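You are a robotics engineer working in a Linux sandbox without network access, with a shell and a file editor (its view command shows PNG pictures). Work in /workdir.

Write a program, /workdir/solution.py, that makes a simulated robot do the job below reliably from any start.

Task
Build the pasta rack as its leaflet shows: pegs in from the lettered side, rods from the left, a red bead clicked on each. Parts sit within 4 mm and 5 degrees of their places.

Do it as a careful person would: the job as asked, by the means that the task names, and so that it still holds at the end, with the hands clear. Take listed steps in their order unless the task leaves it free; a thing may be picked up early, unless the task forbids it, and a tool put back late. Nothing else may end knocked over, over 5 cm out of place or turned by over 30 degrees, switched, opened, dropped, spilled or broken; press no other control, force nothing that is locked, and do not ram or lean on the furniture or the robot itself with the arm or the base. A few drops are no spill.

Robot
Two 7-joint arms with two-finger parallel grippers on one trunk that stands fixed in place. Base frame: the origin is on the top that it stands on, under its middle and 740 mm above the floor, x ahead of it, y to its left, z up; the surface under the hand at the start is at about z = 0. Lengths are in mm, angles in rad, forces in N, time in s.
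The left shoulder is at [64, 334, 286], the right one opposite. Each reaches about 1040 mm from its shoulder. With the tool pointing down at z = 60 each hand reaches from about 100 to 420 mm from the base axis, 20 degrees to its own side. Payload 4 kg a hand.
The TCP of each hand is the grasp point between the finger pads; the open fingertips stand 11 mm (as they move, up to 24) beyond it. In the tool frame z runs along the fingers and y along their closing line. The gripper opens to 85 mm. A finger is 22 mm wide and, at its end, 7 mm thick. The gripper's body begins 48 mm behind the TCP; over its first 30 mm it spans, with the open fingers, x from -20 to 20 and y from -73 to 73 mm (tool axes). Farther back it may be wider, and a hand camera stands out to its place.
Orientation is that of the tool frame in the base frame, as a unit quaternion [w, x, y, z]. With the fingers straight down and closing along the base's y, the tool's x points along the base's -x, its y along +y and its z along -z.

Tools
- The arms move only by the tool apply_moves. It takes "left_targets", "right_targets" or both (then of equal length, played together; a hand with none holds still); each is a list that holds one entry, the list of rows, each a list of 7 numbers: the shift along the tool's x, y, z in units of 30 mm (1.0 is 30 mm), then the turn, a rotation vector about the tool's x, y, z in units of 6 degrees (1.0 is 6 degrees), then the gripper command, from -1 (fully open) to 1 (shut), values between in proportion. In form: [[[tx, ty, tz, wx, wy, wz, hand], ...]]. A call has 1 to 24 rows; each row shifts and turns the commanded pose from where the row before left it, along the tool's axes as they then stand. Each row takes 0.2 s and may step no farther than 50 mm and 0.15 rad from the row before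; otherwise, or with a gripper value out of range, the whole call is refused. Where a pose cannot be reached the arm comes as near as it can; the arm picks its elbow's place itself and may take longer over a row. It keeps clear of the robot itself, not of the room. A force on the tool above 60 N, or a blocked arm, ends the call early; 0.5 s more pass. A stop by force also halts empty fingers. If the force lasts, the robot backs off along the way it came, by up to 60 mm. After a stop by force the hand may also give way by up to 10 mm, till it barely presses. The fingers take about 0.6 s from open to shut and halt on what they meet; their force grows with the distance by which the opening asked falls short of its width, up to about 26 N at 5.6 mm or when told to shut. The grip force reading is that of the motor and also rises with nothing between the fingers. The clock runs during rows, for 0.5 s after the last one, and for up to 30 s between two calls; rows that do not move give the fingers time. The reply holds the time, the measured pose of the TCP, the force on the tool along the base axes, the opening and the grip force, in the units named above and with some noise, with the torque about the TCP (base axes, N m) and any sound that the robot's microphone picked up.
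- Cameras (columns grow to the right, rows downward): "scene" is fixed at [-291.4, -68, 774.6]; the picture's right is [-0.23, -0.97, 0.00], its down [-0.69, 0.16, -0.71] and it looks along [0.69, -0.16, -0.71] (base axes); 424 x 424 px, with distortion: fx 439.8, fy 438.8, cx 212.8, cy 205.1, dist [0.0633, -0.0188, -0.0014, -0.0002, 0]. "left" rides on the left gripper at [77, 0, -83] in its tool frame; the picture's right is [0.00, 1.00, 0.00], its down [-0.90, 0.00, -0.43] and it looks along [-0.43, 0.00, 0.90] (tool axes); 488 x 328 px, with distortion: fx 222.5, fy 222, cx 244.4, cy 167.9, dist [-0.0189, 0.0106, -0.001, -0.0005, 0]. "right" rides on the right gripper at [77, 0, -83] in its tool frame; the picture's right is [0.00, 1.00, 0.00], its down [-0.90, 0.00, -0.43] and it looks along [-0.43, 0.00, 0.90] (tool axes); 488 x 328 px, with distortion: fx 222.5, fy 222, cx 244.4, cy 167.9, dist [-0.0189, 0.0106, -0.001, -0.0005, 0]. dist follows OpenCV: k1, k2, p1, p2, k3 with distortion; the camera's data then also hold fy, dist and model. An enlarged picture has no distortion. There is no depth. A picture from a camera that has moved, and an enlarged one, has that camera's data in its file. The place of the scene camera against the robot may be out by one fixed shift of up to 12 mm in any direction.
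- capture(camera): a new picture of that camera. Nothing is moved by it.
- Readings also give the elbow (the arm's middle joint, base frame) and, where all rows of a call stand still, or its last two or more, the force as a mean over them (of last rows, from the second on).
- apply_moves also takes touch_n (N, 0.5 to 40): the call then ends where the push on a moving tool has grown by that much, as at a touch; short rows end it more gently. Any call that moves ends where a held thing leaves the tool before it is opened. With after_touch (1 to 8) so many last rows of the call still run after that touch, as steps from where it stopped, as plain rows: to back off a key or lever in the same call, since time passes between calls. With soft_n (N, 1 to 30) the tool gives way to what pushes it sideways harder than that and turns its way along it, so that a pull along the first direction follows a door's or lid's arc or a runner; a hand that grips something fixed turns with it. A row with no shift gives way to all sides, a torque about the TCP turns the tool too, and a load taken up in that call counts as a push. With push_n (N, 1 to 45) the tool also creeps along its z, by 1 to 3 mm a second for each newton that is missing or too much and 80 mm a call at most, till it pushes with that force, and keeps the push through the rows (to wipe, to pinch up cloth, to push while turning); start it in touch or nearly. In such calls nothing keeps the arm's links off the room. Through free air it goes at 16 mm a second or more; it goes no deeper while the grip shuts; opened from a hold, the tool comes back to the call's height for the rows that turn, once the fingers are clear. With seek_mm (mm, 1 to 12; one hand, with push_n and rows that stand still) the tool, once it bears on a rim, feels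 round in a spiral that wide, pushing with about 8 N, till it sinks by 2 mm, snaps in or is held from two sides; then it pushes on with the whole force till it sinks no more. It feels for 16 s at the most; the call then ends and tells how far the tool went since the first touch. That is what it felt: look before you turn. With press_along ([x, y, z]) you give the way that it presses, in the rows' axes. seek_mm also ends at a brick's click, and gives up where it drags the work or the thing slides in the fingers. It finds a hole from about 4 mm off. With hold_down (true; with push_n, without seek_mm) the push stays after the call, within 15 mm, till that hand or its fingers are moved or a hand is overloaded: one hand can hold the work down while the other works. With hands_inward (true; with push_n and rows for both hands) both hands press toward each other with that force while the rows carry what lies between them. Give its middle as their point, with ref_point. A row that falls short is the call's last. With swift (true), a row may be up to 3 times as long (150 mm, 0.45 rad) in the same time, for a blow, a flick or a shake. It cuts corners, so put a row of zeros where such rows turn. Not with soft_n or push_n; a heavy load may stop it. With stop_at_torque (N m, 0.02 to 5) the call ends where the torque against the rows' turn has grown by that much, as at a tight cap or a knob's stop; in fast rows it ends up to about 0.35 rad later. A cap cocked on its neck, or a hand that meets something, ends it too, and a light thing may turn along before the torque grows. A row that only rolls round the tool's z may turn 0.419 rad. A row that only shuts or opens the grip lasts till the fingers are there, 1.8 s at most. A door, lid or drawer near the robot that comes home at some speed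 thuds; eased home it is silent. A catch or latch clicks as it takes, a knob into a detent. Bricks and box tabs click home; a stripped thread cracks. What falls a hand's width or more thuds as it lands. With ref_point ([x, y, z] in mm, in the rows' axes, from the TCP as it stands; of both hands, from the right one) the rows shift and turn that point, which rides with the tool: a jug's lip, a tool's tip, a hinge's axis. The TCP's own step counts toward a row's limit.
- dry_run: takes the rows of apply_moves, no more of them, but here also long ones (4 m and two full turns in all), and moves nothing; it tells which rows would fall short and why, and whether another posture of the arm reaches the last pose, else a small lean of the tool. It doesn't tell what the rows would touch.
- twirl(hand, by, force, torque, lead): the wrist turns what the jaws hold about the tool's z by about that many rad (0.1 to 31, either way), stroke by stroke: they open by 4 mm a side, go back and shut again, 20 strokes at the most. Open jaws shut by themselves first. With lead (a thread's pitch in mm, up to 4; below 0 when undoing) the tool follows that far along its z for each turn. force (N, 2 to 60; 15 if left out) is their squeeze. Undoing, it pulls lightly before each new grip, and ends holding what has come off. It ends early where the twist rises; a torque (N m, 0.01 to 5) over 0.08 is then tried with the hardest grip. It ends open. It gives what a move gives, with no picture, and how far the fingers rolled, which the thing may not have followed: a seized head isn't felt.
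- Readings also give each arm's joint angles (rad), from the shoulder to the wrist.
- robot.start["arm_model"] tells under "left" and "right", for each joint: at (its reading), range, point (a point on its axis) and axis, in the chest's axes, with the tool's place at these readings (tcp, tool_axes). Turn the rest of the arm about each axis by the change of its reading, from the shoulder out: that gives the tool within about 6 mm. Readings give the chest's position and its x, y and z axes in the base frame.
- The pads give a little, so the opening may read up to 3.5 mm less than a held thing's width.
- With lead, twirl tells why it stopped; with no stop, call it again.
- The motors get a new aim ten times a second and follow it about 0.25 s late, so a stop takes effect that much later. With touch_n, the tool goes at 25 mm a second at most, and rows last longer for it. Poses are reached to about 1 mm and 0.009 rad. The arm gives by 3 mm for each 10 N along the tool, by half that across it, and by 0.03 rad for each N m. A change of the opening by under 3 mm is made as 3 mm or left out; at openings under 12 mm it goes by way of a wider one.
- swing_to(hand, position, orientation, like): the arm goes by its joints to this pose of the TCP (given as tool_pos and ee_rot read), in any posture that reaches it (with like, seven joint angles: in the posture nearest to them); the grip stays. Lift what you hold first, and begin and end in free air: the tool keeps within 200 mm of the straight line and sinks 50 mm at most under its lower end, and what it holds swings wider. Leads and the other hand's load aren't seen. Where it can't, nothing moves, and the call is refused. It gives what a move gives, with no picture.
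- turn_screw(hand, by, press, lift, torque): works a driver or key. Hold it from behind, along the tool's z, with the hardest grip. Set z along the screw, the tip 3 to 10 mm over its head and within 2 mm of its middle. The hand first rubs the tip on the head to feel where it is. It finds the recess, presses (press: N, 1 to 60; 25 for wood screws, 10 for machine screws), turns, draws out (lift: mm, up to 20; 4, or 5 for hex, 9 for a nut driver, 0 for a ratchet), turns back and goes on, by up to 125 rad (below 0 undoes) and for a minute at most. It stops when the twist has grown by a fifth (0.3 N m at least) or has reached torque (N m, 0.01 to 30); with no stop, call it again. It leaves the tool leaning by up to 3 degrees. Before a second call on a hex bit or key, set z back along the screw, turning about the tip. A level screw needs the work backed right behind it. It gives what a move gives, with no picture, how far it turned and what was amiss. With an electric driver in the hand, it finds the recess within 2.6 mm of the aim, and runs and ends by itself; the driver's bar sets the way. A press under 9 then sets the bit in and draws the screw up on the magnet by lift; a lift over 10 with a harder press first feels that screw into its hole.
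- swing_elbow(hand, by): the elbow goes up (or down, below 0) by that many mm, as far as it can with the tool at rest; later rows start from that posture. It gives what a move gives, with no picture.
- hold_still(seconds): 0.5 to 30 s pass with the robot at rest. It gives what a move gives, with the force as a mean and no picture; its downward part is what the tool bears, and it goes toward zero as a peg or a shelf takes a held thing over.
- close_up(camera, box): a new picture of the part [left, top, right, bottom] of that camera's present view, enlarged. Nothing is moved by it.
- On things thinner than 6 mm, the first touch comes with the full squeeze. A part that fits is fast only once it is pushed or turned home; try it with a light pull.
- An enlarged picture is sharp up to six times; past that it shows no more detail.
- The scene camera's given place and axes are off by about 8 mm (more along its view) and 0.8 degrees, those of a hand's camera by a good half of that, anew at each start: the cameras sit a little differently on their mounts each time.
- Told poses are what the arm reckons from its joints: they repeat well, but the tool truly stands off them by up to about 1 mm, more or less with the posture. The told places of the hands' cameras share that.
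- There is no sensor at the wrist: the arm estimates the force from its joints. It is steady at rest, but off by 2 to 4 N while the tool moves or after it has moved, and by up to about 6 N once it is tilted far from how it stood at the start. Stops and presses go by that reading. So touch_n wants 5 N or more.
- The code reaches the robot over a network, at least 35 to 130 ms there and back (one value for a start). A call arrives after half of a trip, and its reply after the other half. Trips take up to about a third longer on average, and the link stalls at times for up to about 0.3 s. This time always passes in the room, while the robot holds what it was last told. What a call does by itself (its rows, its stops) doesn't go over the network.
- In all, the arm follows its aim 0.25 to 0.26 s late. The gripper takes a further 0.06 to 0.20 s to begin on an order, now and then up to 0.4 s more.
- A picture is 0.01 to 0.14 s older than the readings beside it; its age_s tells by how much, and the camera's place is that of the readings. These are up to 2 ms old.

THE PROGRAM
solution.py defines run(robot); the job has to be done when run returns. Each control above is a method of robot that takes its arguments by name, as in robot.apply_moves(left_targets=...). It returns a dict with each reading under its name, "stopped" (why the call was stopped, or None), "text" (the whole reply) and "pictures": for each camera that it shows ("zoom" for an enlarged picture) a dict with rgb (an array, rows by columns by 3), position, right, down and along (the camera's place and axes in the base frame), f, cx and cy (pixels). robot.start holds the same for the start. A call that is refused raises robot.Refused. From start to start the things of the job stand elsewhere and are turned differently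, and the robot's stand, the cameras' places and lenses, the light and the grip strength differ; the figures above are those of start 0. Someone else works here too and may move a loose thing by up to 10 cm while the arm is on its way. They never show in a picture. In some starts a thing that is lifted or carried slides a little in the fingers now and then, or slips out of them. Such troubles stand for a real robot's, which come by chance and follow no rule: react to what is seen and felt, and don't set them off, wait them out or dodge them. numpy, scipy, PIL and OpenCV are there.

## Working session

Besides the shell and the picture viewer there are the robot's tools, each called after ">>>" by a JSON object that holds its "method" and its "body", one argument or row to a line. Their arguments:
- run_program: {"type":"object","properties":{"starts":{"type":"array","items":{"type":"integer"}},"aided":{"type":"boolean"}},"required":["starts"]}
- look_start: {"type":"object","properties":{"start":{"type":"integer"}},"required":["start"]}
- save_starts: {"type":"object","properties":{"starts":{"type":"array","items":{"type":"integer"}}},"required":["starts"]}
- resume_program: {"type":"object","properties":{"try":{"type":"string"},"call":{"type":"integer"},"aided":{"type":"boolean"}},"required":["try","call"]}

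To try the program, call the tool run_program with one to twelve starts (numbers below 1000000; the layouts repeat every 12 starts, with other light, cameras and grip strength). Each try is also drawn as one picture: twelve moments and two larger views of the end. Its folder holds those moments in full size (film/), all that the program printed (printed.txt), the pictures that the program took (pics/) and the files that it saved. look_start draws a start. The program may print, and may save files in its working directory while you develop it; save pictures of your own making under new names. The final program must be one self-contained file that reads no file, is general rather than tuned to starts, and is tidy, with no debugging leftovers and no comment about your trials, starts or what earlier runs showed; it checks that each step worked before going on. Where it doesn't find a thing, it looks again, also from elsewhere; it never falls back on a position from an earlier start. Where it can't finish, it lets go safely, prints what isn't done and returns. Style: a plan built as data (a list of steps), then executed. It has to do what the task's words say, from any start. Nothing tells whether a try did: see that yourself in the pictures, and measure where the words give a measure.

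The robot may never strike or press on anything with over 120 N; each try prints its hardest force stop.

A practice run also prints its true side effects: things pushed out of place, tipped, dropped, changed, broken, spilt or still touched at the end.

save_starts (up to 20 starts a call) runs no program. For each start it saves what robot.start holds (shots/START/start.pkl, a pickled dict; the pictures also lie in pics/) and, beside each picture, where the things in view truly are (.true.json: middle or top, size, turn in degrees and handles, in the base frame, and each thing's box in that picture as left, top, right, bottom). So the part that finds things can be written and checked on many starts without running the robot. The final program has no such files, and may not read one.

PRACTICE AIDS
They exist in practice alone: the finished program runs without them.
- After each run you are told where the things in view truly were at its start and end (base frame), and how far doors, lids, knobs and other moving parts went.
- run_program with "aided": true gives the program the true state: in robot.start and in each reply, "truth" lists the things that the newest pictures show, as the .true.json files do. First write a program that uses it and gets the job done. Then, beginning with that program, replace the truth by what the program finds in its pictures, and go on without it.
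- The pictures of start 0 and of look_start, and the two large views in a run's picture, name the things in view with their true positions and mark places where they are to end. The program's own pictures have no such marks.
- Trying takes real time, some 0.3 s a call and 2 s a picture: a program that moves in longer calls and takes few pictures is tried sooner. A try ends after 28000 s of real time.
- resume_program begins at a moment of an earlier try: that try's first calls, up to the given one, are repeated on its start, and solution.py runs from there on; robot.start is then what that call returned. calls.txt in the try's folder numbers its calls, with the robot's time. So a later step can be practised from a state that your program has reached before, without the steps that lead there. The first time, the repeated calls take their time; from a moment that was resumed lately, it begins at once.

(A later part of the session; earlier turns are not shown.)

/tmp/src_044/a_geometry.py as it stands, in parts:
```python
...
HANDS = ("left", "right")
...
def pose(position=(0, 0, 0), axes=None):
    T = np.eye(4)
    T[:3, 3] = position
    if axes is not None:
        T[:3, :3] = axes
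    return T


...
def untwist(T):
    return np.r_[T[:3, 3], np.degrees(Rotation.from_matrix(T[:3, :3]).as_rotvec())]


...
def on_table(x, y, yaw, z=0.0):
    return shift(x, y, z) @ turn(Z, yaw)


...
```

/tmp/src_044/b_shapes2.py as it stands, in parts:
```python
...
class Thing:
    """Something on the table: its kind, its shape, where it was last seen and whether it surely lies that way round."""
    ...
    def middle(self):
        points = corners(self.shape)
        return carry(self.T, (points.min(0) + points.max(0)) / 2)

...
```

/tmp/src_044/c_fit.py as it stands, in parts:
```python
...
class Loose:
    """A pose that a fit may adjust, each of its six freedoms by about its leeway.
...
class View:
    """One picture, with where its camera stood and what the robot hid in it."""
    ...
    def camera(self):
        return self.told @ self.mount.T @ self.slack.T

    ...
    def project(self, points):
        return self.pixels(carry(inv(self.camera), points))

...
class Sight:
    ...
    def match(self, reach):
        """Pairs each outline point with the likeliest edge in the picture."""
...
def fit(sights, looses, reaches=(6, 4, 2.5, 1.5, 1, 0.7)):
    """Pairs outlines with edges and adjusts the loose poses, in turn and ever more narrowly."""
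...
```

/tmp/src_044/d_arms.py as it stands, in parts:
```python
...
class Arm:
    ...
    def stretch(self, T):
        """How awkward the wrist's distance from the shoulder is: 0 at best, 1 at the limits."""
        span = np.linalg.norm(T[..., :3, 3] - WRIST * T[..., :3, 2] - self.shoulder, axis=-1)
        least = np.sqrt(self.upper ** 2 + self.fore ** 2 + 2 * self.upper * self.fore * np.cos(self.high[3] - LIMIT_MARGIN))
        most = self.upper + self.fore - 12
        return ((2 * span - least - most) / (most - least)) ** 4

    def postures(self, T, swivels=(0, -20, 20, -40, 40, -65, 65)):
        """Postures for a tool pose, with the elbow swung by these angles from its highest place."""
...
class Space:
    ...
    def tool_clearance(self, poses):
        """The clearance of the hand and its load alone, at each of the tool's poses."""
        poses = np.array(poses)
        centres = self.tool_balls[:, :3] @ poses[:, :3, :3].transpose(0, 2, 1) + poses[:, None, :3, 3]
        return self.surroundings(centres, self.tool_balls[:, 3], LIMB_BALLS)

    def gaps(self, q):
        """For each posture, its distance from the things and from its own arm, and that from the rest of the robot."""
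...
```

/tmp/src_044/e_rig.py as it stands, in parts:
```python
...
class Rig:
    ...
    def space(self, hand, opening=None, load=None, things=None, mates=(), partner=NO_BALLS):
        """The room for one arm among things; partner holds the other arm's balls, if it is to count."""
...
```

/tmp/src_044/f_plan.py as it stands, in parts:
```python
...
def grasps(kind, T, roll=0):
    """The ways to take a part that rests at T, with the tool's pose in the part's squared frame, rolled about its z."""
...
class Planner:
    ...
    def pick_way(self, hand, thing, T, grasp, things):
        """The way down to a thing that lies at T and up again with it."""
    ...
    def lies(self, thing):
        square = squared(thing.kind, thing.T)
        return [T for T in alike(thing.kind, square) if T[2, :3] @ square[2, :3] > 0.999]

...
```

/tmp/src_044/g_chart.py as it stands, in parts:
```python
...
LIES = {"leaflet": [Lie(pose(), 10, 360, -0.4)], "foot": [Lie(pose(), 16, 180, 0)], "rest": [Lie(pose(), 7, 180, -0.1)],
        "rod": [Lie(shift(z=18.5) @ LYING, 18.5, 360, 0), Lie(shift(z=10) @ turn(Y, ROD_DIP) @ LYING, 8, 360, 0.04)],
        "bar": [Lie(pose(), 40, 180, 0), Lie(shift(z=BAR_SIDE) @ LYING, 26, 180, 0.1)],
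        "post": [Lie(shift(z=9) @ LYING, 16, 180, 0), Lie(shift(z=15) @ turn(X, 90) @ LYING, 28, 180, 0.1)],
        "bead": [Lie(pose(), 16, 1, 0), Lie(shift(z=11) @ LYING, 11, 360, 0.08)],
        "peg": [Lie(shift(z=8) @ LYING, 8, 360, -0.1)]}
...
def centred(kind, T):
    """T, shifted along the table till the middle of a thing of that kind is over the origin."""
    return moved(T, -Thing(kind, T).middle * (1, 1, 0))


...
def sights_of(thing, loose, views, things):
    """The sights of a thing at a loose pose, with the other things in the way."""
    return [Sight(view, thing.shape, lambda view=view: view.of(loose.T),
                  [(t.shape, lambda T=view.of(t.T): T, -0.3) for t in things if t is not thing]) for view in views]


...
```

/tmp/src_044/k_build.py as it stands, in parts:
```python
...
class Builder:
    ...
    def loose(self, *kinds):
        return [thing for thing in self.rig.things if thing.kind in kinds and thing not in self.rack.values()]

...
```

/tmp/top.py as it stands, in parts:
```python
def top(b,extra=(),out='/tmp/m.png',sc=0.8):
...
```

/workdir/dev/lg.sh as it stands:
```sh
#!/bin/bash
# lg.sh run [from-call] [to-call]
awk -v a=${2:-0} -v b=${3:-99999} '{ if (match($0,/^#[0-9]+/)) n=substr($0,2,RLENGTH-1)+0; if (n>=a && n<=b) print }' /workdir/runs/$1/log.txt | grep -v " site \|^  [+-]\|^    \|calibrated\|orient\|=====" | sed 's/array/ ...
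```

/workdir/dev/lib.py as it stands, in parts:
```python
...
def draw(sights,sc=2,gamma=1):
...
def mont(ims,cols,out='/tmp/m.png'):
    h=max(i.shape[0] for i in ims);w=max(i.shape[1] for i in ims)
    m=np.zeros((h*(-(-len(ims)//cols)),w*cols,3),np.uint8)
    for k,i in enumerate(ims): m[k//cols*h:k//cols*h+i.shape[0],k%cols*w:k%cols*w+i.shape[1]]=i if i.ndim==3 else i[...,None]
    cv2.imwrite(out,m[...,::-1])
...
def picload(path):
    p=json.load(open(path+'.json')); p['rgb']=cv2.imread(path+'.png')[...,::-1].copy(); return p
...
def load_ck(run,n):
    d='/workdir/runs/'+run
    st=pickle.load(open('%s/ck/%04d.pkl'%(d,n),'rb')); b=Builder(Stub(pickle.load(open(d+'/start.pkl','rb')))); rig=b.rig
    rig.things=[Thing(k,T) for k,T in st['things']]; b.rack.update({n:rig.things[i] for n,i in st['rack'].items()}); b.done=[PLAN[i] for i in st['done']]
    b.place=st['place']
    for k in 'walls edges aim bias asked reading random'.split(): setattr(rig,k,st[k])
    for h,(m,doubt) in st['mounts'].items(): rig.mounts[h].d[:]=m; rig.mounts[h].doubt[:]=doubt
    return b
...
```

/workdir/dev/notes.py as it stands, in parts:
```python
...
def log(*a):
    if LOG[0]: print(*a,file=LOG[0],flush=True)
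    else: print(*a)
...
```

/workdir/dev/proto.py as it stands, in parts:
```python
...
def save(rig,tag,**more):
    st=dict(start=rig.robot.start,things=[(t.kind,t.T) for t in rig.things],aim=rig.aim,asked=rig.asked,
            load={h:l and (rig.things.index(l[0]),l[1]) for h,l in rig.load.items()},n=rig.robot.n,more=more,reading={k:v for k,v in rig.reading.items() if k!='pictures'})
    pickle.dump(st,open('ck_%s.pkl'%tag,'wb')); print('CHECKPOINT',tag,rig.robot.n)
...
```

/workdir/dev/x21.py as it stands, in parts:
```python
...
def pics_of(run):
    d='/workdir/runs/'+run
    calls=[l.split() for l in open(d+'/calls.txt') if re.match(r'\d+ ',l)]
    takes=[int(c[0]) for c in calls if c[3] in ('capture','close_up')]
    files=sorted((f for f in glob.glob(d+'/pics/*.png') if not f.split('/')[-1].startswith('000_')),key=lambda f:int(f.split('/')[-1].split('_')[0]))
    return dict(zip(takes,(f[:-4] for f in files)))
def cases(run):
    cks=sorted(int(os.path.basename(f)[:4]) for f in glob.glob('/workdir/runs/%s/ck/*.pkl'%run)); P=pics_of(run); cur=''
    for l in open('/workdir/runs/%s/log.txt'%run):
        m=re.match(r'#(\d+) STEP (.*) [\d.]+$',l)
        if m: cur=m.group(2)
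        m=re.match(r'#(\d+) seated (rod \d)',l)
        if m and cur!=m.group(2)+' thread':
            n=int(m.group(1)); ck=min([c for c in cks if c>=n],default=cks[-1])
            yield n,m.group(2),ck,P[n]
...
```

```bash
cd /workdir; for n in 62 63 64 66 67 69 70 71; do echo "== $n: $(cat runs/044_start$n/printed.txt | tr '\n' ';' | cut -c1-600)"; done; cat dev/notes.py | head -70
```

```text
== 62: left peg: left peg does not go into the foot;right cross bar: the left arm was stopped on its way: stopped (left hand): the held thing left the tool; the commanded pose is now the measured one;bead 3: a part slipped out of the fingers;The rack is built.;t=1699 calls 1192 cpu 280;
== 63: The rack is built.;t=1294 calls 868 cpu 236;
== 64: right post: the right arm was stopped on its way: stopped (right hand): the held thing left the tool; the commanded pose is now the measured one;bead 3: the fingers did not get hold of the bead;The rack is built.;t=1453 calls 1002 cpu 257;
== 66: foot: the right arm was stopped on its way: stopped (right hand): the held thing left the tool; the commanded pose is now the measured one;foot: the right arm was stopped on its way: stopped (right hand): the held thing left the tool; the commanded pose is now the measured one;foot: a part slipped out of the fingers;left post: the right arm was stopped on its way: stopped (right hand): the held thing left the tool; the commanded pose is now the measured one;The rack is built.;t=1558 calls 1061 cpu 304;
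== 67: bead 1: the fingers did not get hold of the bead;The rack is built.;t=1532 calls 1055 cpu 265;
== 69: foot: the fingers met something on their way to the post;rod 2: rod 2 does not go into the right cross bar;rod 2: not in its seat: rod 1;The rack is built.;t=1524 calls 1089 cpu 276;
== 70: right post: the post is not where it was;bead 5: bead 5 has shifted in the fingers;The rack is built.;t=1578 calls 1099 cpu 267;
== 71: The rack is built.;t=2096 calls 1283 cpu 417;


RIG=[None]; LOG=[None]
def log(*a):
    if LOG[0]: print(*a,file=LOG[0],flush=True)
    else: print(*a)
def say(rig,tag,hand):
    r=rig.reading
    txt=[l for l in r['text'].splitlines() if not l.startswith(('left_','right_','chest','clock','stopped')) and 'joints allow' not in l]
    log('#%d %s t=%.1f pos'%(rig.robot.n,tag,r['clock']),rig.tool(hand)[:3,3],'F',rig.force(hand),'open',rig.opening(hand),r[hand+'_grasp_force'],'|',r['stopped'],'|',txt)
def note(tag,a,b=None,c=None,r=None):
    rig=RIG[0]
    if b is None: log('#%d'%(rig.robot.n if rig else 0),tag,a)
    elif tag=='cand': log('  %s %s mid'%('+' if r[1] else '-',a.kind),a.middle.round(1),'yaw %.1f mark %.2f score %.2f sup %.2f %.2f'%(heading(a.T[:3,0] if a.T[2,2]>.9 else a.T[:3,2]),b,c,*r[0][:2]))
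    elif tag=='calibrated':
        log('calibrated',untwist(a.T),'sup %.2f %.2f'%r[:2],' '.join('%s%d'%(s.view.hand[0],100*np.mean((np.abs(s.errors())<1.2)*(s.trust>.3))) for s in b))
        for h,m in c.items(): log('   ',h,m.d,m.doubt)
    elif isinstance(b,(Sight,list)):
        if rig: overlay(rig,b if isinstance(b,list) else [b],tag+'_'+a)
        log('#%d %s %s sup %.2f %.2f n %d'%(rig.robot.n if rig else 0,tag,a,*r),c.d,'WIDE'*int(c.leeway.max()>9))
    elif c is not None: log('#%d'%a.robot.n,tag,b,a.joints(b),'->',c,a.tool(b)[:3,3],a.arms[b].tool(c[None])[0,:3,3])
    else: say(a,tag,b)
```

```bash
cd /workdir; for n in 64 67 68; do k=$(grep -m1 "TROUBLE the fingers did not get" runs/044_start$n/log.txt | sed 's/^#\([0-9]*\).*/\1/'); echo == $n $k; W=170 dev/lg.sh 044_start$n $((k-22)) $k | tail -6; W=170 dev/lg.sh 044_start$n $k $((k+60)) | grep "gone\|fetch\|move\|study " | head -4; grep -A12 "TROUBLE the fingers did not get" runs/044_start$n/log.txt | grep "^  [+-] bead" | head -3; done
```

```text
== 64 824
#812 creep (np.False_, (-5.1))
#812 fetch bead 3 ('right', 27, ([ 8., -0., 29.]), ([ 170., -148., 10.]))
#820 measure bead sup 0.99 0.97 n 77 [-0.92 0.88 -0. 0. 0. 0. ] 
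#821 ground (0, '')
#824 grip t=1234.1 pos [ 175. -139.7 27.9] F [ 0.7 1.4 -0.4] open 0.0 22.8 
#824 TROUBLE the fingers did not get hold of the bead
#858 study bead sup 0.86 0.84 n 155 [-0.06 0.08 0. 0. 0. 0.01] WIDE
#858 fetch bead 3 ('right', 15, ([ 3., -3., 29.]), ([175., -79., 10.]))
  + bead mid [175.3 -79.   10.5] yaw 0.0 mark 1.78 score 0.84 sup 0.95 0.92
== 67 729
#714 creep (np.False_, (-0.8))
#714 fetch bead 1 ('right', 27, ([ 1., -7., 29.]), ([173., 103., 10.]))
#725 measure bead sup 0.99 0.99 n 44 [-0.71 1.04 0. 0. 0. 0. ] 
#726 ground (0, '')
#729 grip t=1144.2 pos [166.3 105. 29. ] F [-0.4 0.4 1. ] open 0.0 23.9 
#729 TROUBLE the fingers did not get hold of the bead
#779 study bead sup 0.96 0.95 n 154 [ 0.35 -0.77 0. 0. 0. 0.02] WIDE
#779 fetch bead 1 ('right', 27, ([ 1., -7., 29.]), ([121., 186., 10.]))
  + bead mid [ 82.4 103.3  10.5] yaw 0.0 mark 1.84 score 0.87 sup 0.98 0.97
== 68 825
#809 creep (np.False_, (-2.3))
#809 fetch bead 4 ('right', 15, ([ 1., -4., 29.]), ([ 64., 108., 10.]))
#821 measure bead sup 0.98 0.95 n 76 [-0.59 0.27 0. 0. 0. 0. ] 
#822 ground (0, '')
#825 grip t=1167.0 pos [ 60.6 111.5 28.5] F [ 1.2 -0.1 -2.3] open 0.0 21.4 
#825 TROUBLE the fingers did not get hold of the bead
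#881 study bead sup 0.68 0.65 n 158 [ 3.21 -1.93 0. 0. 0. 3.76] WIDE
#881 fetch bead 4 ('right', 15, ([ 1., -4., 29.]), ([257., 61., 10.]))
  + bead mid [76.2 24.6 10.5] yaw 0.0 mark 1.67 score 0.98 sup 0.71 0.67
```

```bash
cd /workdir; ls runs/044_start68/ck | tail -10 | tr '\n' ' '; cat dev/top.py | head -30; cat > /tmp/a.py <<'E'
exec(open('/workdir/dev/lib.py').read())
exec(open('/workdir/dev/top.py').read().split("if __name__")[0])
import os
run='044_start68'; n=sorted(int(f[:4]) for f in os.listdir('runs/%s/ck'%run))[-1]
b=load_ck(run,n); rig=b.rig; P=b.planner
bead=b.loose('bead')[0]; print(bead.middle, untwist(b.rack['foot'].T))
from collections import Counter
why=Counter()
for hand in HANDS:
  for g in grasps('bead',bead.T):
    for T in P.lies(bead):
        at=T@g.G; sp=rig.space(hand,g.opening,things=[t for t in rig.things if t is not bead])
        if rig.arms[hand].stretch(at)>=1: why[hand,'stretch']+=1; continue
        if sp.tool_clearance([at])[0]<=0: why[hand,'tool']+=1; continue
        q=rig.arms[hand].postures(at)
        if not len(q): why[hand,'ik']+=1; continue
        gp=sp.gaps(q); k=gp.min(1).argmax()
        why[hand,'robot' if gp[k,1]<=0 else 'near' if gp[k,0]<=0 else 'ok']+=1
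        if gp[k].min()>-12: print(hand,g.tilt,at[:3,2].round(2),at[:3,0].round(2),gp[k].round(1), bool(P.pick_way(hand,bead,T,g,rig.things)))
print(why)
E
OMP_NUM_THREADS=1 python /tmp/a.py | tail -30
```

```text
0808.pkl 0870.pkl 0925.pkl 0937.pkl 0946.pkl 0955.pkl 0964.pkl 0973.pkl 0982.pkl 0991.pkl def top(b,extra=(),out='/tmp/m.png',sc=0.8):
    rig=b.rig; W,H=int(1700*sc),int(1000*sc); im=np.full((H,W,3),255,np.uint8)
    px=lambda p: np.column_stack([(850-np.atleast_2d(p)[:,1])*sc,(850-np.atleast_2d(p)[:,0])*sc]).astype(np.int32)
    for t in list(rig.things)+list(extra):
        col=(0,120,0) if t in b.rack.values() else (200,0,0) if t in extra else (0,0,200) if t.kind=='bead' else (60,60,60)
        for c,h in t.shape.boxes:
            p=carry(t.T,c+h*np.array(list(itertools.product((-1,1),repeat=3))))
            cv2.polylines(im,[cv2.convexHull(px(p))],True,col,1)
    for ball in [*TRUNK[:6],*(a.column[0] for a in rig.arms.values())]: cv2.circle(im,tuple(int(v) for v in px(ball[:3])[0]),int(ball[3]*sc),(255,0,255),1)
    for n,o in rig.walls+rig.edges:
        if abs(n[2])<.5:
            d=np.cross(Z,n); cv2.line(im,*[tuple(int(v) for v in px(n*o+d*s)[0]) for s in (-2000,2000)],(0,160,255),1)
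    if out: cv2.imwrite(out,im)
    return im
[79.39 22.71 11.  ] [275.41 268.77   0.1   -0.03   0.08 -88.84]
left 38 [-0.55  0.27 -0.79] [-0.71  0.35  0.62] [  4.3 -11.5] False
left 47 [-0.66  0.32 -0.68] [-0.61  0.3   0.73] [  4.3 -11.7] False
left 47 [-0.66  0.32 -0.68] [ 0.61 -0.3  -0.73] [  4.3 -11.7] False
right 38 [-0.55  0.27 -0.79] [-0.71  0.35  0.62] [  4.3 -11.5] False
right 47 [-0.66  0.32 -0.68] [-0.61  0.3   0.73] [  4.3 -11.7] False
right 47 [-0.66  0.32 -0.68] [ 0.61 -0.3  -0.73] [  4.3 -11.7] False
Counter({('right', 'robot'): 20, ('left', 'robot'): 14, ('left', 'stretch'): 6, ('left', 'tool'): 2, ('right', 'tool'): 2})
```

```bash
cd /workdir; ls runs/044_start68/film | tail -1; python - <<'E'
from PIL import Image
import glob
ims=[Image.open(sorted(glob.glob('runs/044_start%d/film/*.png'%n))[-1]).crop((120,0,520,400)).resize((640,640)) for n in (68,65)]
m=Image.new('RGB',(1280,640)); [m.paste(i,(640*k,0)) for k,i in enumerate(ims)]; m.save('/tmp/m.png')
E
```

```text
11_1368s.png
```

View /tmp/m.png

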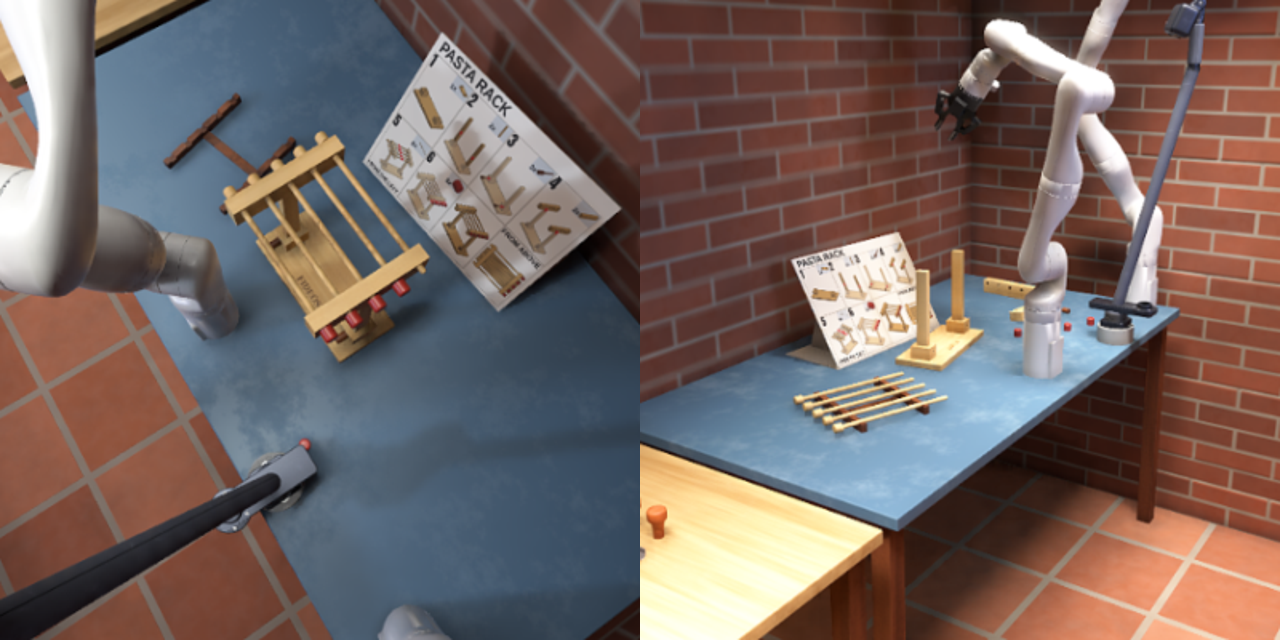

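```bash
cd /workdir; grep -n "study\|^  + bead\|orient bead" runs/044_start68/log.txt | tail -8 | cut -c1-200; python - <<'E'
import cv2,glob,numpy as np
fs=sorted(glob.glob('runs/044_start68/ov_*study*'))[-4:]; print(fs)
ims=[cv2.resize(cv2.imread(f),(560,376)) for f in fs]
while len(ims)%2: ims.append(ims[0]*0)
cv2.imwrite('/tmp/m.png',np.vstack([np.hstack(ims[k:k+2]) for k in range(0,len(ims),2)]))
E
```

```text
33:#92 orient bead [array([], dtype=float64), array([0.  , 0.  , 0.03, 0.02])]
34:#92 orient bead [array([], dtype=float64), array([0.  , 0.  , 0.01, 0.  , 0.02, 0.04, 0.  , 0.01])]
35:#92 orient bead [array([], dtype=float64), array([0.  , 0.  , 0.  , 0.01])]
539:  + bead mid [76.2 24.6 10.5] yaw 0.0 mark 1.67 score 0.98 sup 0.71 0.67
540:#843 orient bead [array([], dtype=float64), array([0., 0.])]
566:#881 study bead sup 0.68 0.65 n 158 [ 3.21 -1.93  0.    0.    0.    3.76] WIDE
567:#881 study2 bead sup 0.68 0.65 n 158 [ 3.21 -1.93  0.    0.    0.    3.76] WIDE
568:#881 orient bead [array([], dtype=float64), array([0.24, 0.31])]
['runs/044_start68/ov_881_study2_bead.png', 'runs/044_start68/ov_881_study_bead.png']
```

View /tmp/m.png

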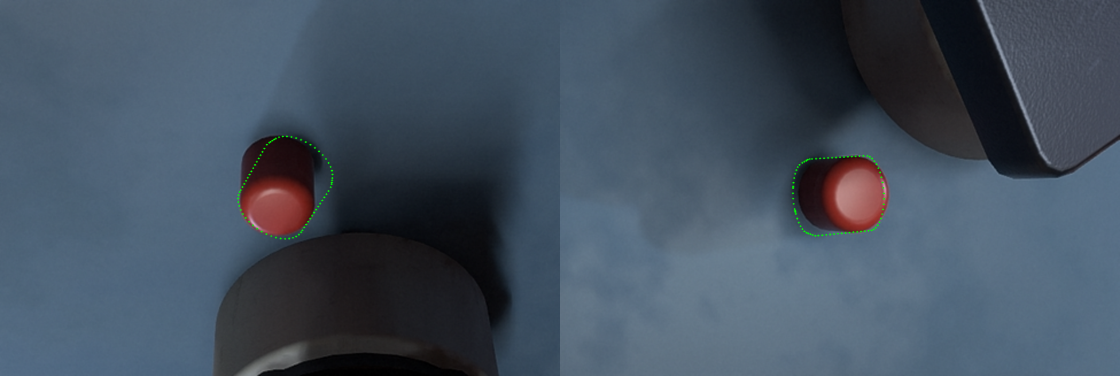

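```bash
cd /workdir; sed -n '/^class Sight/,$p' src/c_fit.py; sed -n '/^class Loose/,/^class View/p' src/c_fit.py; sed -n '/^LIES/,/^def /p;/^def sights_of/,/^def /p;/^def candidates/,/^def /p;/^def centred/,/^def /p' src/g_chart.py
```

```text
class Sight:
    """A shape in a view; place() gives its pose in that camera's frame."""

    def __init__(self, view, shape, place, screens=()):
        self.view, self.shape, self.place, self.screens = view, shape, place, screens

    def outline(self):
        """The points of the shape's edges that should show, with their tangents and edge numbers."""
        T = self.place()
        points, tangents, edge = self.shape.outline(inv(T)[:3, 3])
        seen = carry(T, points)
        keep = self.view.inside(self.view.pixels(seen), 4) & ~self.view.hides(seen)
        for shape, place, margin in self.screens:
            back = inv(place())
            for centre, half in shape.boxes:
                keep &= ~behind_box(back[:3, 3], carry(back, seen), centre, half + margin)
        return points[keep], tangents[keep], edge[keep]

    def profiles(self, reach):
        """Edge strength across each outline point, out to reach mm on both sides.

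        A cylinder's sides are referred to its axis, as its apparent width says little about its distance.
        """
        rim, tangents, edge = self.outline()
        points = np.where(((edge < 0) & (tangents[:, 2] > 0.999))[:, None], rim * Z, rim)
        T, view = self.place(), self.view
        uv, anchor = view.pixels(carry(T, rim)), view.pixels(carry(T, points))
        along = view.pixels(carry(T, points + tangents * 0.1)) - anchor
        along /= np.linalg.norm(along, axis=1, keepdims=True) + 1e-9
        normal = along[:, ::-1] * (1, -1)
        scale = view.f[0] / np.median(carry(T, points)[:, 2]) if len(points) else 1.0
        span = max(reach * scale, 2.5)
        step = max(0.5, round(span / 7.5) / 4)
        offsets = np.arange(-np.ceil(span / step), np.ceil(span / step) + 1) * step
        if step not in view.blurred:
            view.blurred[step] = cv2.GaussianBlur(view.rgb.astype(np.float32), (0, 0), max(0.8, step))
        image = view.blurred[step]
        line = uv[:, None] + offsets[:, None] * normal[:, None]
        gap = max(0.75, step) * normal[:, None]
        sides = [sum(sample(image, line + side * gap + k * along[:, None]) for k in (-2, 0, 2)) / 3
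                 for side in (-1, 1)]
        change = (sides[1] - sides[0]) / (np.maximum(sides[0], sides[1]).mean(-1, keepdims=True) + 25)
        grey = change.mean(-1)
        strength = np.sqrt(grey ** 2 + 4 * ((change - grey[..., None]) ** 2).mean(-1))
        steep = np.linalg.norm(sides[1] - sides[0], axis=-1)
        strength[~view.inside(line)] = 0
        return points, edge, anchor, normal, offsets, strength, steep, scale

    def match(self, reach):
        """Pairs each outline point with the likeliest edge in the picture."""
        points, edge, uv, normal, offsets, strength, steep, self.scale = self.profiles(reach)
        peak = np.zeros_like(strength)
        peak[:, 1:-1] = (steep[:, 1:-1] >= steep[:, :-2]) & (steep[:, 1:-1] > steep[:, 2:])
        worth = np.sqrt(np.minimum(strength, 0.25))
        shared = np.zeros_like(worth)
        for number in np.unique(edge):
            rows = edge == number
            shared[rows] = cv2.blur(worth[rows], (3, 9))
        score = peak * (strength > 0.02) * worth * shared * np.exp(-0.8 * (offsets / offsets[-1]) ** 2)
        best = np.clip(score.argmax(1), 1, len(offsets) - 2)
        rows = np.arange(len(points))
        found = score[rows, best] > 0
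        a, b, c = (steep[rows, best + k] for k in (-1, 0, 1))
        fine = np.clip(0.5 * (a - c) / np.minimum(a - 2 * b + c, -1e-6), -0.5, 0.5)
        offset = offsets[best] + fine * (offsets[1] - offsets[0])
        self.points, self.normal, self.target = points, normal, uv + offset[:, None] * normal
        self.trust = np.minimum(strength[rows, best] / 0.1, 1.0) * found

    def errors(self):
        return ((self.view.pixels(carry(self.place(), self.points)) - self.target) * self.normal).sum(1)


class Fit(namedtuple("Fit", "support weakest count")):
    @property
    def good(self):
        return self.support > 0.55 and self.weakest > 0.17 and self.count >= 12


def adjust(sights, looses, reach):
    """Adjusts the loose poses till the outlines' points lie on the edges that they were paired with, within about reach.

    Tells what share of the edges was met: in all, and among those that bear on the worst freedom.
    """
    free = [(loose, k) for loose in looses for k in range(6) if loose.leeway[k] > 0]
    leeway, now = np.array([(loose.leeway[k], loose.d[k]) for loose, k in free]).T
    scale = np.concatenate([np.full(len(s.points), s.scale) for s in sights])
    trust = np.concatenate([s.trust for s in sights])
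    noise = 1.5 + 0.6 * scale
    errors = np.concatenate([s.errors() for s in sights])
    slopes = np.zeros((len(errors), len(free)))
    for column, (loose, k) in enumerate(free):
        loose.d[k] += 0.01
        slopes[:, column] = (np.concatenate([s.errors() for s in sights]) - errors) / 0.01
        loose.d[k] -= 0.01
    slopes[np.abs(slopes) > 1e3] = 0
    step = np.zeros(len(free))
    for share, pull in ((1.0, 0.1), (0.6, 0.1), (0.4, 0.1), (0.3, 0.1), (0.25, 0.1), (0.25, 1.0)):
        width = np.maximum(share * reach * scale, 0.6 + 0.1 * scale)
        weight = trust / noise ** 2 / (1 + ((errors + slopes @ step) / width) ** 2) ** 2
        hessian = slopes.T @ (slopes * weight[:, None]) + np.diag(pull / leeway ** 2)
        step = -np.linalg.solve(hessian, slopes.T @ (weight * errors) + pull * now / leeway ** 2)
    for (loose, k), change, doubt in zip(free, step, np.sqrt(np.diag(np.linalg.inv(hessian)))):
        loose.d[k] += change
        loose.doubt[k] = doubt
    met = np.minimum(2 * trust, 1) / (1 + ((errors + slopes @ step) / (0.8 + 0.6 * scale)) ** 4)
    slopes, blind = slopes / noise[:, None], np.eye(len(free)) / 1.5 ** 2
    shares = np.linalg.eigvals(np.linalg.solve(slopes.T @ slopes + blind, slopes.T @ (slopes * met[:, None]) + blind))
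    return Fit(met.sum() / max(len(met), 1), shares.real.min(), len(met))


def fit(sights, looses, reaches=(6, 4, 2.5, 1.5, 1, 0.7)):
    """Pairs outlines with edges and adjusts the loose poses, in turn and ever more narrowly."""
    for reach in reaches:
        for sight in sights:
            sight.match(reach)
        result = adjust(sights, looses, reach)
    return result


def best_fit(sights, guesses, enough=0.9):
    """Fits from one guess after another, till one is good enough, and gives the best.

    A guess is a handicap and a loose pose; sights(loose) gives the sights that depend on it.
    """
    best = -np.inf, None, None
    for handicap, loose in guesses:
        result = fit(sights(loose), [loose])
        score = (result.support + result.weakest) / 2 - handicap - 0.01 * loose.strain
        if score > best[0]:
            best = score, loose, result
        if score > enough:
            break
    return best[1:]
class Loose:
    """A pose that a fit may adjust, each of its six freedoms by about its leeway.

    The freedoms are along and about the axes of the pivot, a pose given like T itself.
    """

    def __init__(self, T, leeway, pivot=None, start=(0, 0, 0, 0, 0, 0)):
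        self.pivot = T if pivot is None else pivot
        self.rest, self.leeway, self.d = inv(self.pivot) @ T, np.array(leeway, float), np.array(start, float)
        self.doubt = self.leeway.copy()

    @property
    def T(self):
        return self.pivot @ twist(self.d) @ self.rest

    @property
    def strain(self):
        return ((self.d / np.maximum(self.leeway, 1e-6)) ** 2).sum()


class View:
LIES = {"leaflet": [Lie(pose(), 10, 360, -0.4)], "foot": [Lie(pose(), 16, 180, 0)], "rest": [Lie(pose(), 7, 180, -0.1)],
        "rod": [Lie(shift(z=18.5) @ LYING, 18.5, 360, 0), Lie(shift(z=10) @ turn(Y, ROD_DIP) @ LYING, 8, 360, 0.04)],
        "bar": [Lie(pose(), 40, 180, 0), Lie(shift(z=BAR_SIDE) @ LYING, 26, 180, 0.1)],
        "post": [Lie(shift(z=9) @ LYING, 16, 180, 0), Lie(shift(z=15) @ turn(X, 90) @ LYING, 28, 180, 0.1)],
        "bead": [Lie(pose(), 16, 1, 0), Lie(shift(z=11) @ LYING, 11, 360, 0.08)],
        "peg": [Lie(shift(z=8) @ LYING, 8, 360, -0.1)]}


def section(thing, z, points):
def centred(kind, T):
    """T, shifted along the table till the middle of a thing of that kind is over the origin."""
    return moved(T, -Thing(kind, T).middle * (1, 1, 0))


def hints(kind, lie, shares, count):
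def sights_of(thing, loose, views, things):
    """The sights of a thing at a loose pose, with the other things in the way."""
    return [Sight(view, thing.shape, lambda view=view: view.of(loose.T),
                  [(t.shape, lambda T=view.of(t.T): T, -0.3) for t in things if t is not thing]) for view in views]


def overlap(a, b):
def candidates(kind, count, views, known, sides):
    """Things of a kind that the views may show beside the known ones, each with a mark for how well it fits them."""
    found, cells = [], CORNER + CELL * np.stack(np.indices(CHART), -1)
    table = np.all([cells @ normal[:2] < offset - 12 for normal, offset in sides], 0)
    for lie in LIES[kind]:
        shares, weight = layer(views, lie.z, screening(known))
        shares = np.where((weight > 0) & table, shares[..., int(kind == "leaflet")], 0.35).astype(np.float32)
        for thing in known:
            if {kind, thing.kind} != {"rod", "rest"}:
                blot(shares, thing, 3, 0.1)
            if thing.kind == "leaflet":
                blot(shares, Thing("leaflet", thing.T @ shift(y=100)), 3, 0.1)
        for score, T in hints(kind, lie, shares, count + 3):
            thing = Thing(kind, T)
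            chosen, pivot = best_views(views, thing, 4), pose(thing.middle)
            for yaw in (0, 180)[:1 + (lie.period == 360)]:
                loose = Loose(pivot @ turn(Z, yaw) @ inv(pivot) @ T, (8, 8, 0, 0, 0, 20 if kind == "bead" else 4), pivot)
                result = fit(sights_of(thing, loose, chosen, known), [loose], (9, 6, 4, 2.5, 1.5))
                if result.count >= 20:
                    found.append((score + (result.support + result.weakest) / 2 - lie.handicap, Thing(kind, loose.T), score, result))
    return found


Tell = namedtuple("Tell", "flip grain patches")
TELLS = {"foot": Tell(turn(Z, 180), 4, [((0, -40, PLATE), 55 * X, 16 * Y)]),
         "post": Tell(shift(z=POST_LENGTH) @ turn(X, 180), 7, [((0, side * 15, POST_HOLE), side * 11 * Z, 4 * X) for side in (-1, 1)]),
         "bar": Tell(shift(z=BAR_HEIGHT) @ turn(X, 180), 11, [((side * BAR_SIDE, 0, BAR_HOLE_Z), side * 98 * Y, 4 * Z) for side in (-1, 1)]),
         "bead": Tell(shift(z=BEAD_LENGTH) @ turn(X, 180), 9, [((0, 0, 0), 8 * Y, 3 * X)])}


def darkness(view, thing, T, things):
```

```bash
cd /workdir; sed -n '/^class View/,/^class Sight/p' src/c_fit.py; cat > /tmp/a.py <<'E'
exec(open('/workdir/dev/x21.py').read().split("if __name__")[0])
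run='044_start68'; b=load_ck(run,870); rig=b.rig; P=pics_of(run)
ns=[n for n in P if 870<n<=881]; print(ns)
bead=[t for t in b.loose('bead') if t.middle[0]<100][0]
for n in ns[-2:]:
    p=picload(P[n])
    for h in HANDS:
        v=View(p,rig.mounts[h],h,rig.lens[h],85)
        L=Loose(bead.T,(8,8,0,0,0,0),pose(bead.middle)); r=fit(sights_of(bead,L,[v],b.surveyor.known),[L]); print(n,h,L.T[:3,3],r,v.camera[:3,3])
E
OMP_NUM_THREADS=1 python /tmp/a.py
```

```text
class View:
    """One picture, with where its camera stood and what the robot hid in it."""

    def __init__(self, picture, mount, hand=None, lens=None, opening=0.0, balls=NO_BALLS):
        self.rgb = np.asarray(picture["rgb"])
        self.height, self.width = self.rgb.shape[:2]
        axes = np.column_stack([picture["right"], picture["down"], picture["along"]])
        self.told = pose(picture["position"], Rotation.from_matrix(axes).as_matrix())
        self.f = np.array([picture["f"], picture.get("fy", picture["f"])], float)
        self.centre = np.array([picture["cx"], picture["cy"]], float) - 0.5
        self.dist = picture.get("dist")
        self.mount, self.hand, self.lens, self.opening, self.balls = mount, hand, lens, opening, balls
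        self.slack = Loose(np.eye(4), (0.4, 0.4, 0.4, 0.1, 0.1, 0.1))
        self.subject, self.blurred = None, {}

    @property
    def camera(self):
        return self.told @ self.mount.T @ self.slack.T

    @property
    def tool(self):
        """The pose of the tool that bears this camera."""
        return self.told @ inv(self.lens)

    def of(self, T):
        return inv(self.camera) @ T

    def of_held(self, T):
        return inv(self.lens @ self.mount.T) @ T

    def hides(self, seen, margin=1.5):
        """Which points, given in the camera's frame, lie behind a part of the robot."""
        hidden = behind_balls(self.camera[:3, 3], carry(self.camera, seen), self.balls)
        if self.hand:
            camera = self.lens @ self.mount.T
            hidden |= behind_boxes(camera[:3, 3], carry(camera, seen), finger_boxes(self.opening), margin)
        return hidden

    def pixels(self, q):
        """Pixels of points given in the camera's frame; far outside for what is out of sight."""
        depth = np.maximum(q[..., 2:], 1e-3)
        xy = q[..., :2] / depth
        r2 = (xy ** 2).sum(-1, keepdims=True)
        if self.dist is not None:
            k1, k2, p1, p2 = self.dist[:4]
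            x, y = xy[..., :1], xy[..., 1:]
            xy = xy * (1 + k1 * r2 + k2 * r2 ** 2) + np.concatenate(
                [2 * p1 * x * y + p2 * (r2 + 2 * x * x), 2 * p2 * x * y + p1 * (r2 + 2 * y * y)], -1)
        return np.where(r2 < 2.5, xy * self.f + self.centre, -1e4)

    def project(self, points):
        return self.pixels(carry(inv(self.camera), points))

    def inside(self, uv, border=2):
        return ((uv >= border) & (uv <= np.array([self.width, self.height]) - 1 - border)).all(-1)


def sample(image, uv):
    uv = np.asarray(uv, np.float32)
    flat = uv.reshape(-1, 2)
    rows = -(-len(flat) // 1000)
    padded = np.zeros((max(rows, 1) * 1000, 2), np.float32)
    padded[:len(flat)] = flat
    out = cv2.remap(image, padded.reshape(-1, 1000, 2), None, cv2.INTER_LINEAR, borderMode=cv2.BORDER_REPLICATE)
    return out.reshape((-1,) + image.shape[2:])[:len(flat)].reshape(uv.shape[:-1] + image.shape[2:])


def behind_box(eye, points, centre, half):
    """Whether the sight line from the eye to each point passes through an upright box."""
    ray = points - eye
    ray = np.where(np.abs(ray) < 1e-9, 1e-9, ray)
    a, b = (centre - half - eye) / ray, (centre + half - eye) / ray
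    enter, leave = np.minimum(a, b).max(-1), np.maximum(a, b).min(-1)
    return (enter < leave) & (enter < 1) & (leave > 0)


def behind_boxes(eye, points, boxes, margin=0.0):
    """Whether the sight line from the eye to each point passes through one of the placed boxes."""
    hidden = np.zeros(len(points), bool)
    for frame, half, *_ in boxes:
        hidden |= behind_box(carry(frame, eye), carry(frame, points), 0, half + margin)
    return hidden


def behind_balls(eye, points, balls):
    """Whether the sight line from the eye to each point passes through one of the balls."""
    centres, length = balls[:, :3] - eye, np.linalg.norm(points - eye, axis=1, keepdims=True)
    along = (points - eye) / length @ centres.T
    return (((centres ** 2).sum(1) - along ** 2 < balls[:, 3] ** 2) & (along > 0) & (along < length)).any(1)


class Sight:
[871, 876, 881]
876 left [76.48 23.89  0.  ] Fit(support=np.float64(0.9850957348209599), weakest=np.float64(0.9711045108333666), count=77) [178.39 -34.41 264.29]
876 right [73.88 16.9   0.  ] Fit(support=np.float64(0.9738839807383789), weakest=np.float64(0.964076518723123), count=78) [177.92 -37.6  262.75]
881 left [77.79 25.37  0.  ] Fit(support=np.float64(0.9268630800724421), weakest=np.float64(0.8693124611397292), count=78) [256.33  23.7  224.56]
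881 right [71.94 26.44  0.  ] Fit(support=np.float64(0.36268730418925815), weakest=np.float64(0.32064502377068554), count=77) [258.04  25.43 221.94]
```

```bash
cd /workdir; cat > /tmp/a.py <<'E'
exec(open('/workdir/dev/x21.py').read().split("if __name__")[0])
ims=[]
for run in sorted(os.path.basename(d) for d in glob.glob('runs/04[1-4]_*')):
    L=open('runs/%s/log.txt'%run).read().splitlines(); P=None
    cks=sorted(int(f[:4]) for f in os.listdir('runs/%s/ck'%run))
    for l in L:
        m=re.match(r'#(\d+) study bead sup (\S+) (\S+)',l)
        if not m: continue
        P=P or pics_of(run); n=int(m.group(1)); ns=[k for k in P if k<=n][-2:]
        b=load_ck(run,max(c for c in cks if c<=n)); rig=b.rig; pics=[picload(P[k]) for k in ns]
        # the bead nearest to both lines of sight
        def off(t):
            return sum(np.linalg.norm(View(p,Loose(pose(),np.zeros(6))).project(t.middle[None])[0]-np.array(p['rgb'].shape[1::-1])/2)/p['f'] for p in pics)
        bead=min(b.loose('bead'),key=off)
        if off(bead)>.25: continue
        views=[]
        for p in pics:
            c=[]
            for h in HANDS:
                v=View(p,rig.mounts[h],h,rig.lens[h],85); Lo=Loose(bead.T,(8,8,0,0,0,0),pose(bead.middle)); r=fit(sights_of(bead,Lo,[v],[]),[Lo]); c.append((np.linalg.norm(Lo.d)-8*r.support,v))
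            views.append(min(c,key=lambda e:e[0])[1])
        pivot=pose(bead.middle)
        poses=[on_table(*bead.middle[:2],yaw)@centred('bead',lie.T) for lie in LIES['bead'] for yaw in range(0,lie.period,30)]
        res=[]
        for T in poses:
            Ls=[Loose(T,(8,8,0,0,0,20),pivot) for v in views]; rs=[fit(sights_of(bead,Lo,[v],b.surveyor.known),[Lo]) for Lo,v in zip(Ls,views)]
            res.append((sum(r.support+r.weakest for r in rs)/4,Ls))
        k=int(np.argmax([r[0] for r in res])); kl=1+int(np.argmax([r[0] for r in res[1:]]))
        print(run,n,'old',m.group(2),'was','stand' if abs(bead.T[2,2])>.5 else 'lie','| standing %.2f lying %.2f'%(res[0][0],res[kl][0]),'yaws',[round(L.d[5]) for L in res[kl][1]])
        im=np.hstack([cv2.resize(cv2.getRectSubPix(draw(sights_of(bead,Lo,[v],[]),1),(150,150),tuple(map(float,v.project(Thing('bead',Lo.T).middle[None])[0]))),(105,105)) for Lo,v in zip(res[k][1],views)])
        cv2.putText(im,'%s %d %s'%(run[-2:],n,'S' if k==0 else 'L'),(2,12),0,.4,(255,255,0)); ims.append(im)
mont(ims,6)
E
OMP_NUM_THREADS=1 python /tmp/a.py
```

```text
041_start10 1137 old 0.95 was stand | standing 0.94 lying 0.76 yaws [-3, -27]
041_start10 1184 old 0.94 was stand | standing 0.98 lying 0.79 yaws [-26, 3]
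041_start10 1380 old 0.98 was stand | standing 0.52 lying 0.98 yaws [-25, -27]
041_start10 1485 old 0.96 was stand | standing 0.52 lying 0.93 yaws [-25, -24]
041_start3 820 old 0.85 was stand | standing 0.85 lying 0.48 yaws [20, -14]
041_start3 1068 old 0.82 was stand | standing 0.59 lying 0.73 yaws [-17, -17]
041_start3 1139 old 0.97 was stand | standing 0.97 lying 0.47 yaws [-5, 7]
041_start5 1042 old 0.69 was stand | standing 0.97 lying 0.74 yaws [26, -20]
041_start6 865 old 0.92 was stand | standing 0.91 lying 0.73 yaws [27, -26]
041_start6 873 old 0.96 was stand | standing 0.92 lying 0.67 yaws [-7, 27]
041_start6 951 old 0.97 was stand | standing 0.67 lying 0.95 yaws [4, 4]
041_start6 966 old 0.97 was stand | standing 0.93 lying 0.71 yaws [-4, 18]
041_start6 1025 old 0.84 was stand | standing 0.73 lying 0.91 yaws [-26, -25]
041_start6 1138 old 0.88 was stand | standing 0.98 lying 0.64 yaws [-14, -2]
041_start6 1202 old 0.92 was stand | standing 0.74 lying 0.95 yaws [32, 33]
041_start6 1436 old 0.79 was stand | standing 0.60 lying 0.93 yaws [-26, -25]
042_start50 874 old 0.94 was stand | standing 0.93 lying 0.66 yaws [-4, 12]
042_start51 714 old 0.97 was stand | standing 0.96 lying 0.62 yaws [6, 31]
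042_start51 757 old 0.96 was stand | standing 0.98 lying 0.58 yaws [-4, -1]
042_start51 833 old 0.97 was stand | standing 0.98 lying 0.63 yaws [-3, 13]
042_start52 860 old 0.94 was stand | standing 0.91 lying 0.68 yaws [-23, 26]
042_start55 1009 old 0.96 was stand | standing 0.94 lying 0.66 yaws [5, -4]
042_start56 716 old 0.99 was stand | standing 0.98 lying 0.67 yaws [17, -4]
042_start56 975 old 0.95 was stand | standing 0.54 lying 0.97 yaws [-8, -9]
042_start57 799 old 0.96 was stand | standing 0.99 lying 0.64 yaws [-5, -4]
042_start57 806 old 0.93 was stand | standing 0.98 lying 0.85 yaws [-27, 2]
043_start57 955 old 0.86 was stand | standing 0.98 lying 0.60 yaws [2, -8]
044_start60 1307 old 0.98 was stand | standing 0.98 lying 0.60 yaws [2, -2]
044_start60 1390 old 1.00 was stand | standing 0.99 lying 0.59 yaws [-1, -5]
044_start60 1473 old 0.98 was stand | standing 0.98 lying 0.60 yaws [1, -5]
044_start60 1555 old 0.98 was stand | standing 0.99 lying 0.59 yaws [3, 5]
044_start60 1636 old 0.97 was stand | standing 0.98 lying 0.55 yaws [-3, 26]
044_start60 1718 old 0.98 was stand | standing 0.97 lying 0.56 yaws [-27, 27]
044_start60 1807 old 0.84 was stand | standing 0.95 lying 0.46 yaws [-4, 18]
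044_start61 943 old 0.95 was stand | standing 0.55 lying 0.98 yaws [-20, -22]
044_start61 1101 old 0.97 was stand | standing 0.63 lying 0.93 yaws [-3, -4]
044_start62 1031 old 0.94 was stand | standing 0.38 lying 0.97 yaws [29, 31]
044_start64 858 old 0.86 was stand | standing 0.97 lying 0.63 yaws [9, 12]
044_start67 779 old 0.96 was stand | standing 0.97 lying 0.68 yaws [-17, 3]
044_start68 881 old 0.68 was stand | standing 0.94 lying 0.69 yaws [0, 22]
044_start70 1045 old 0.97 was stand | standing 0.98 lying 0.70 yaws [25, 26]
```

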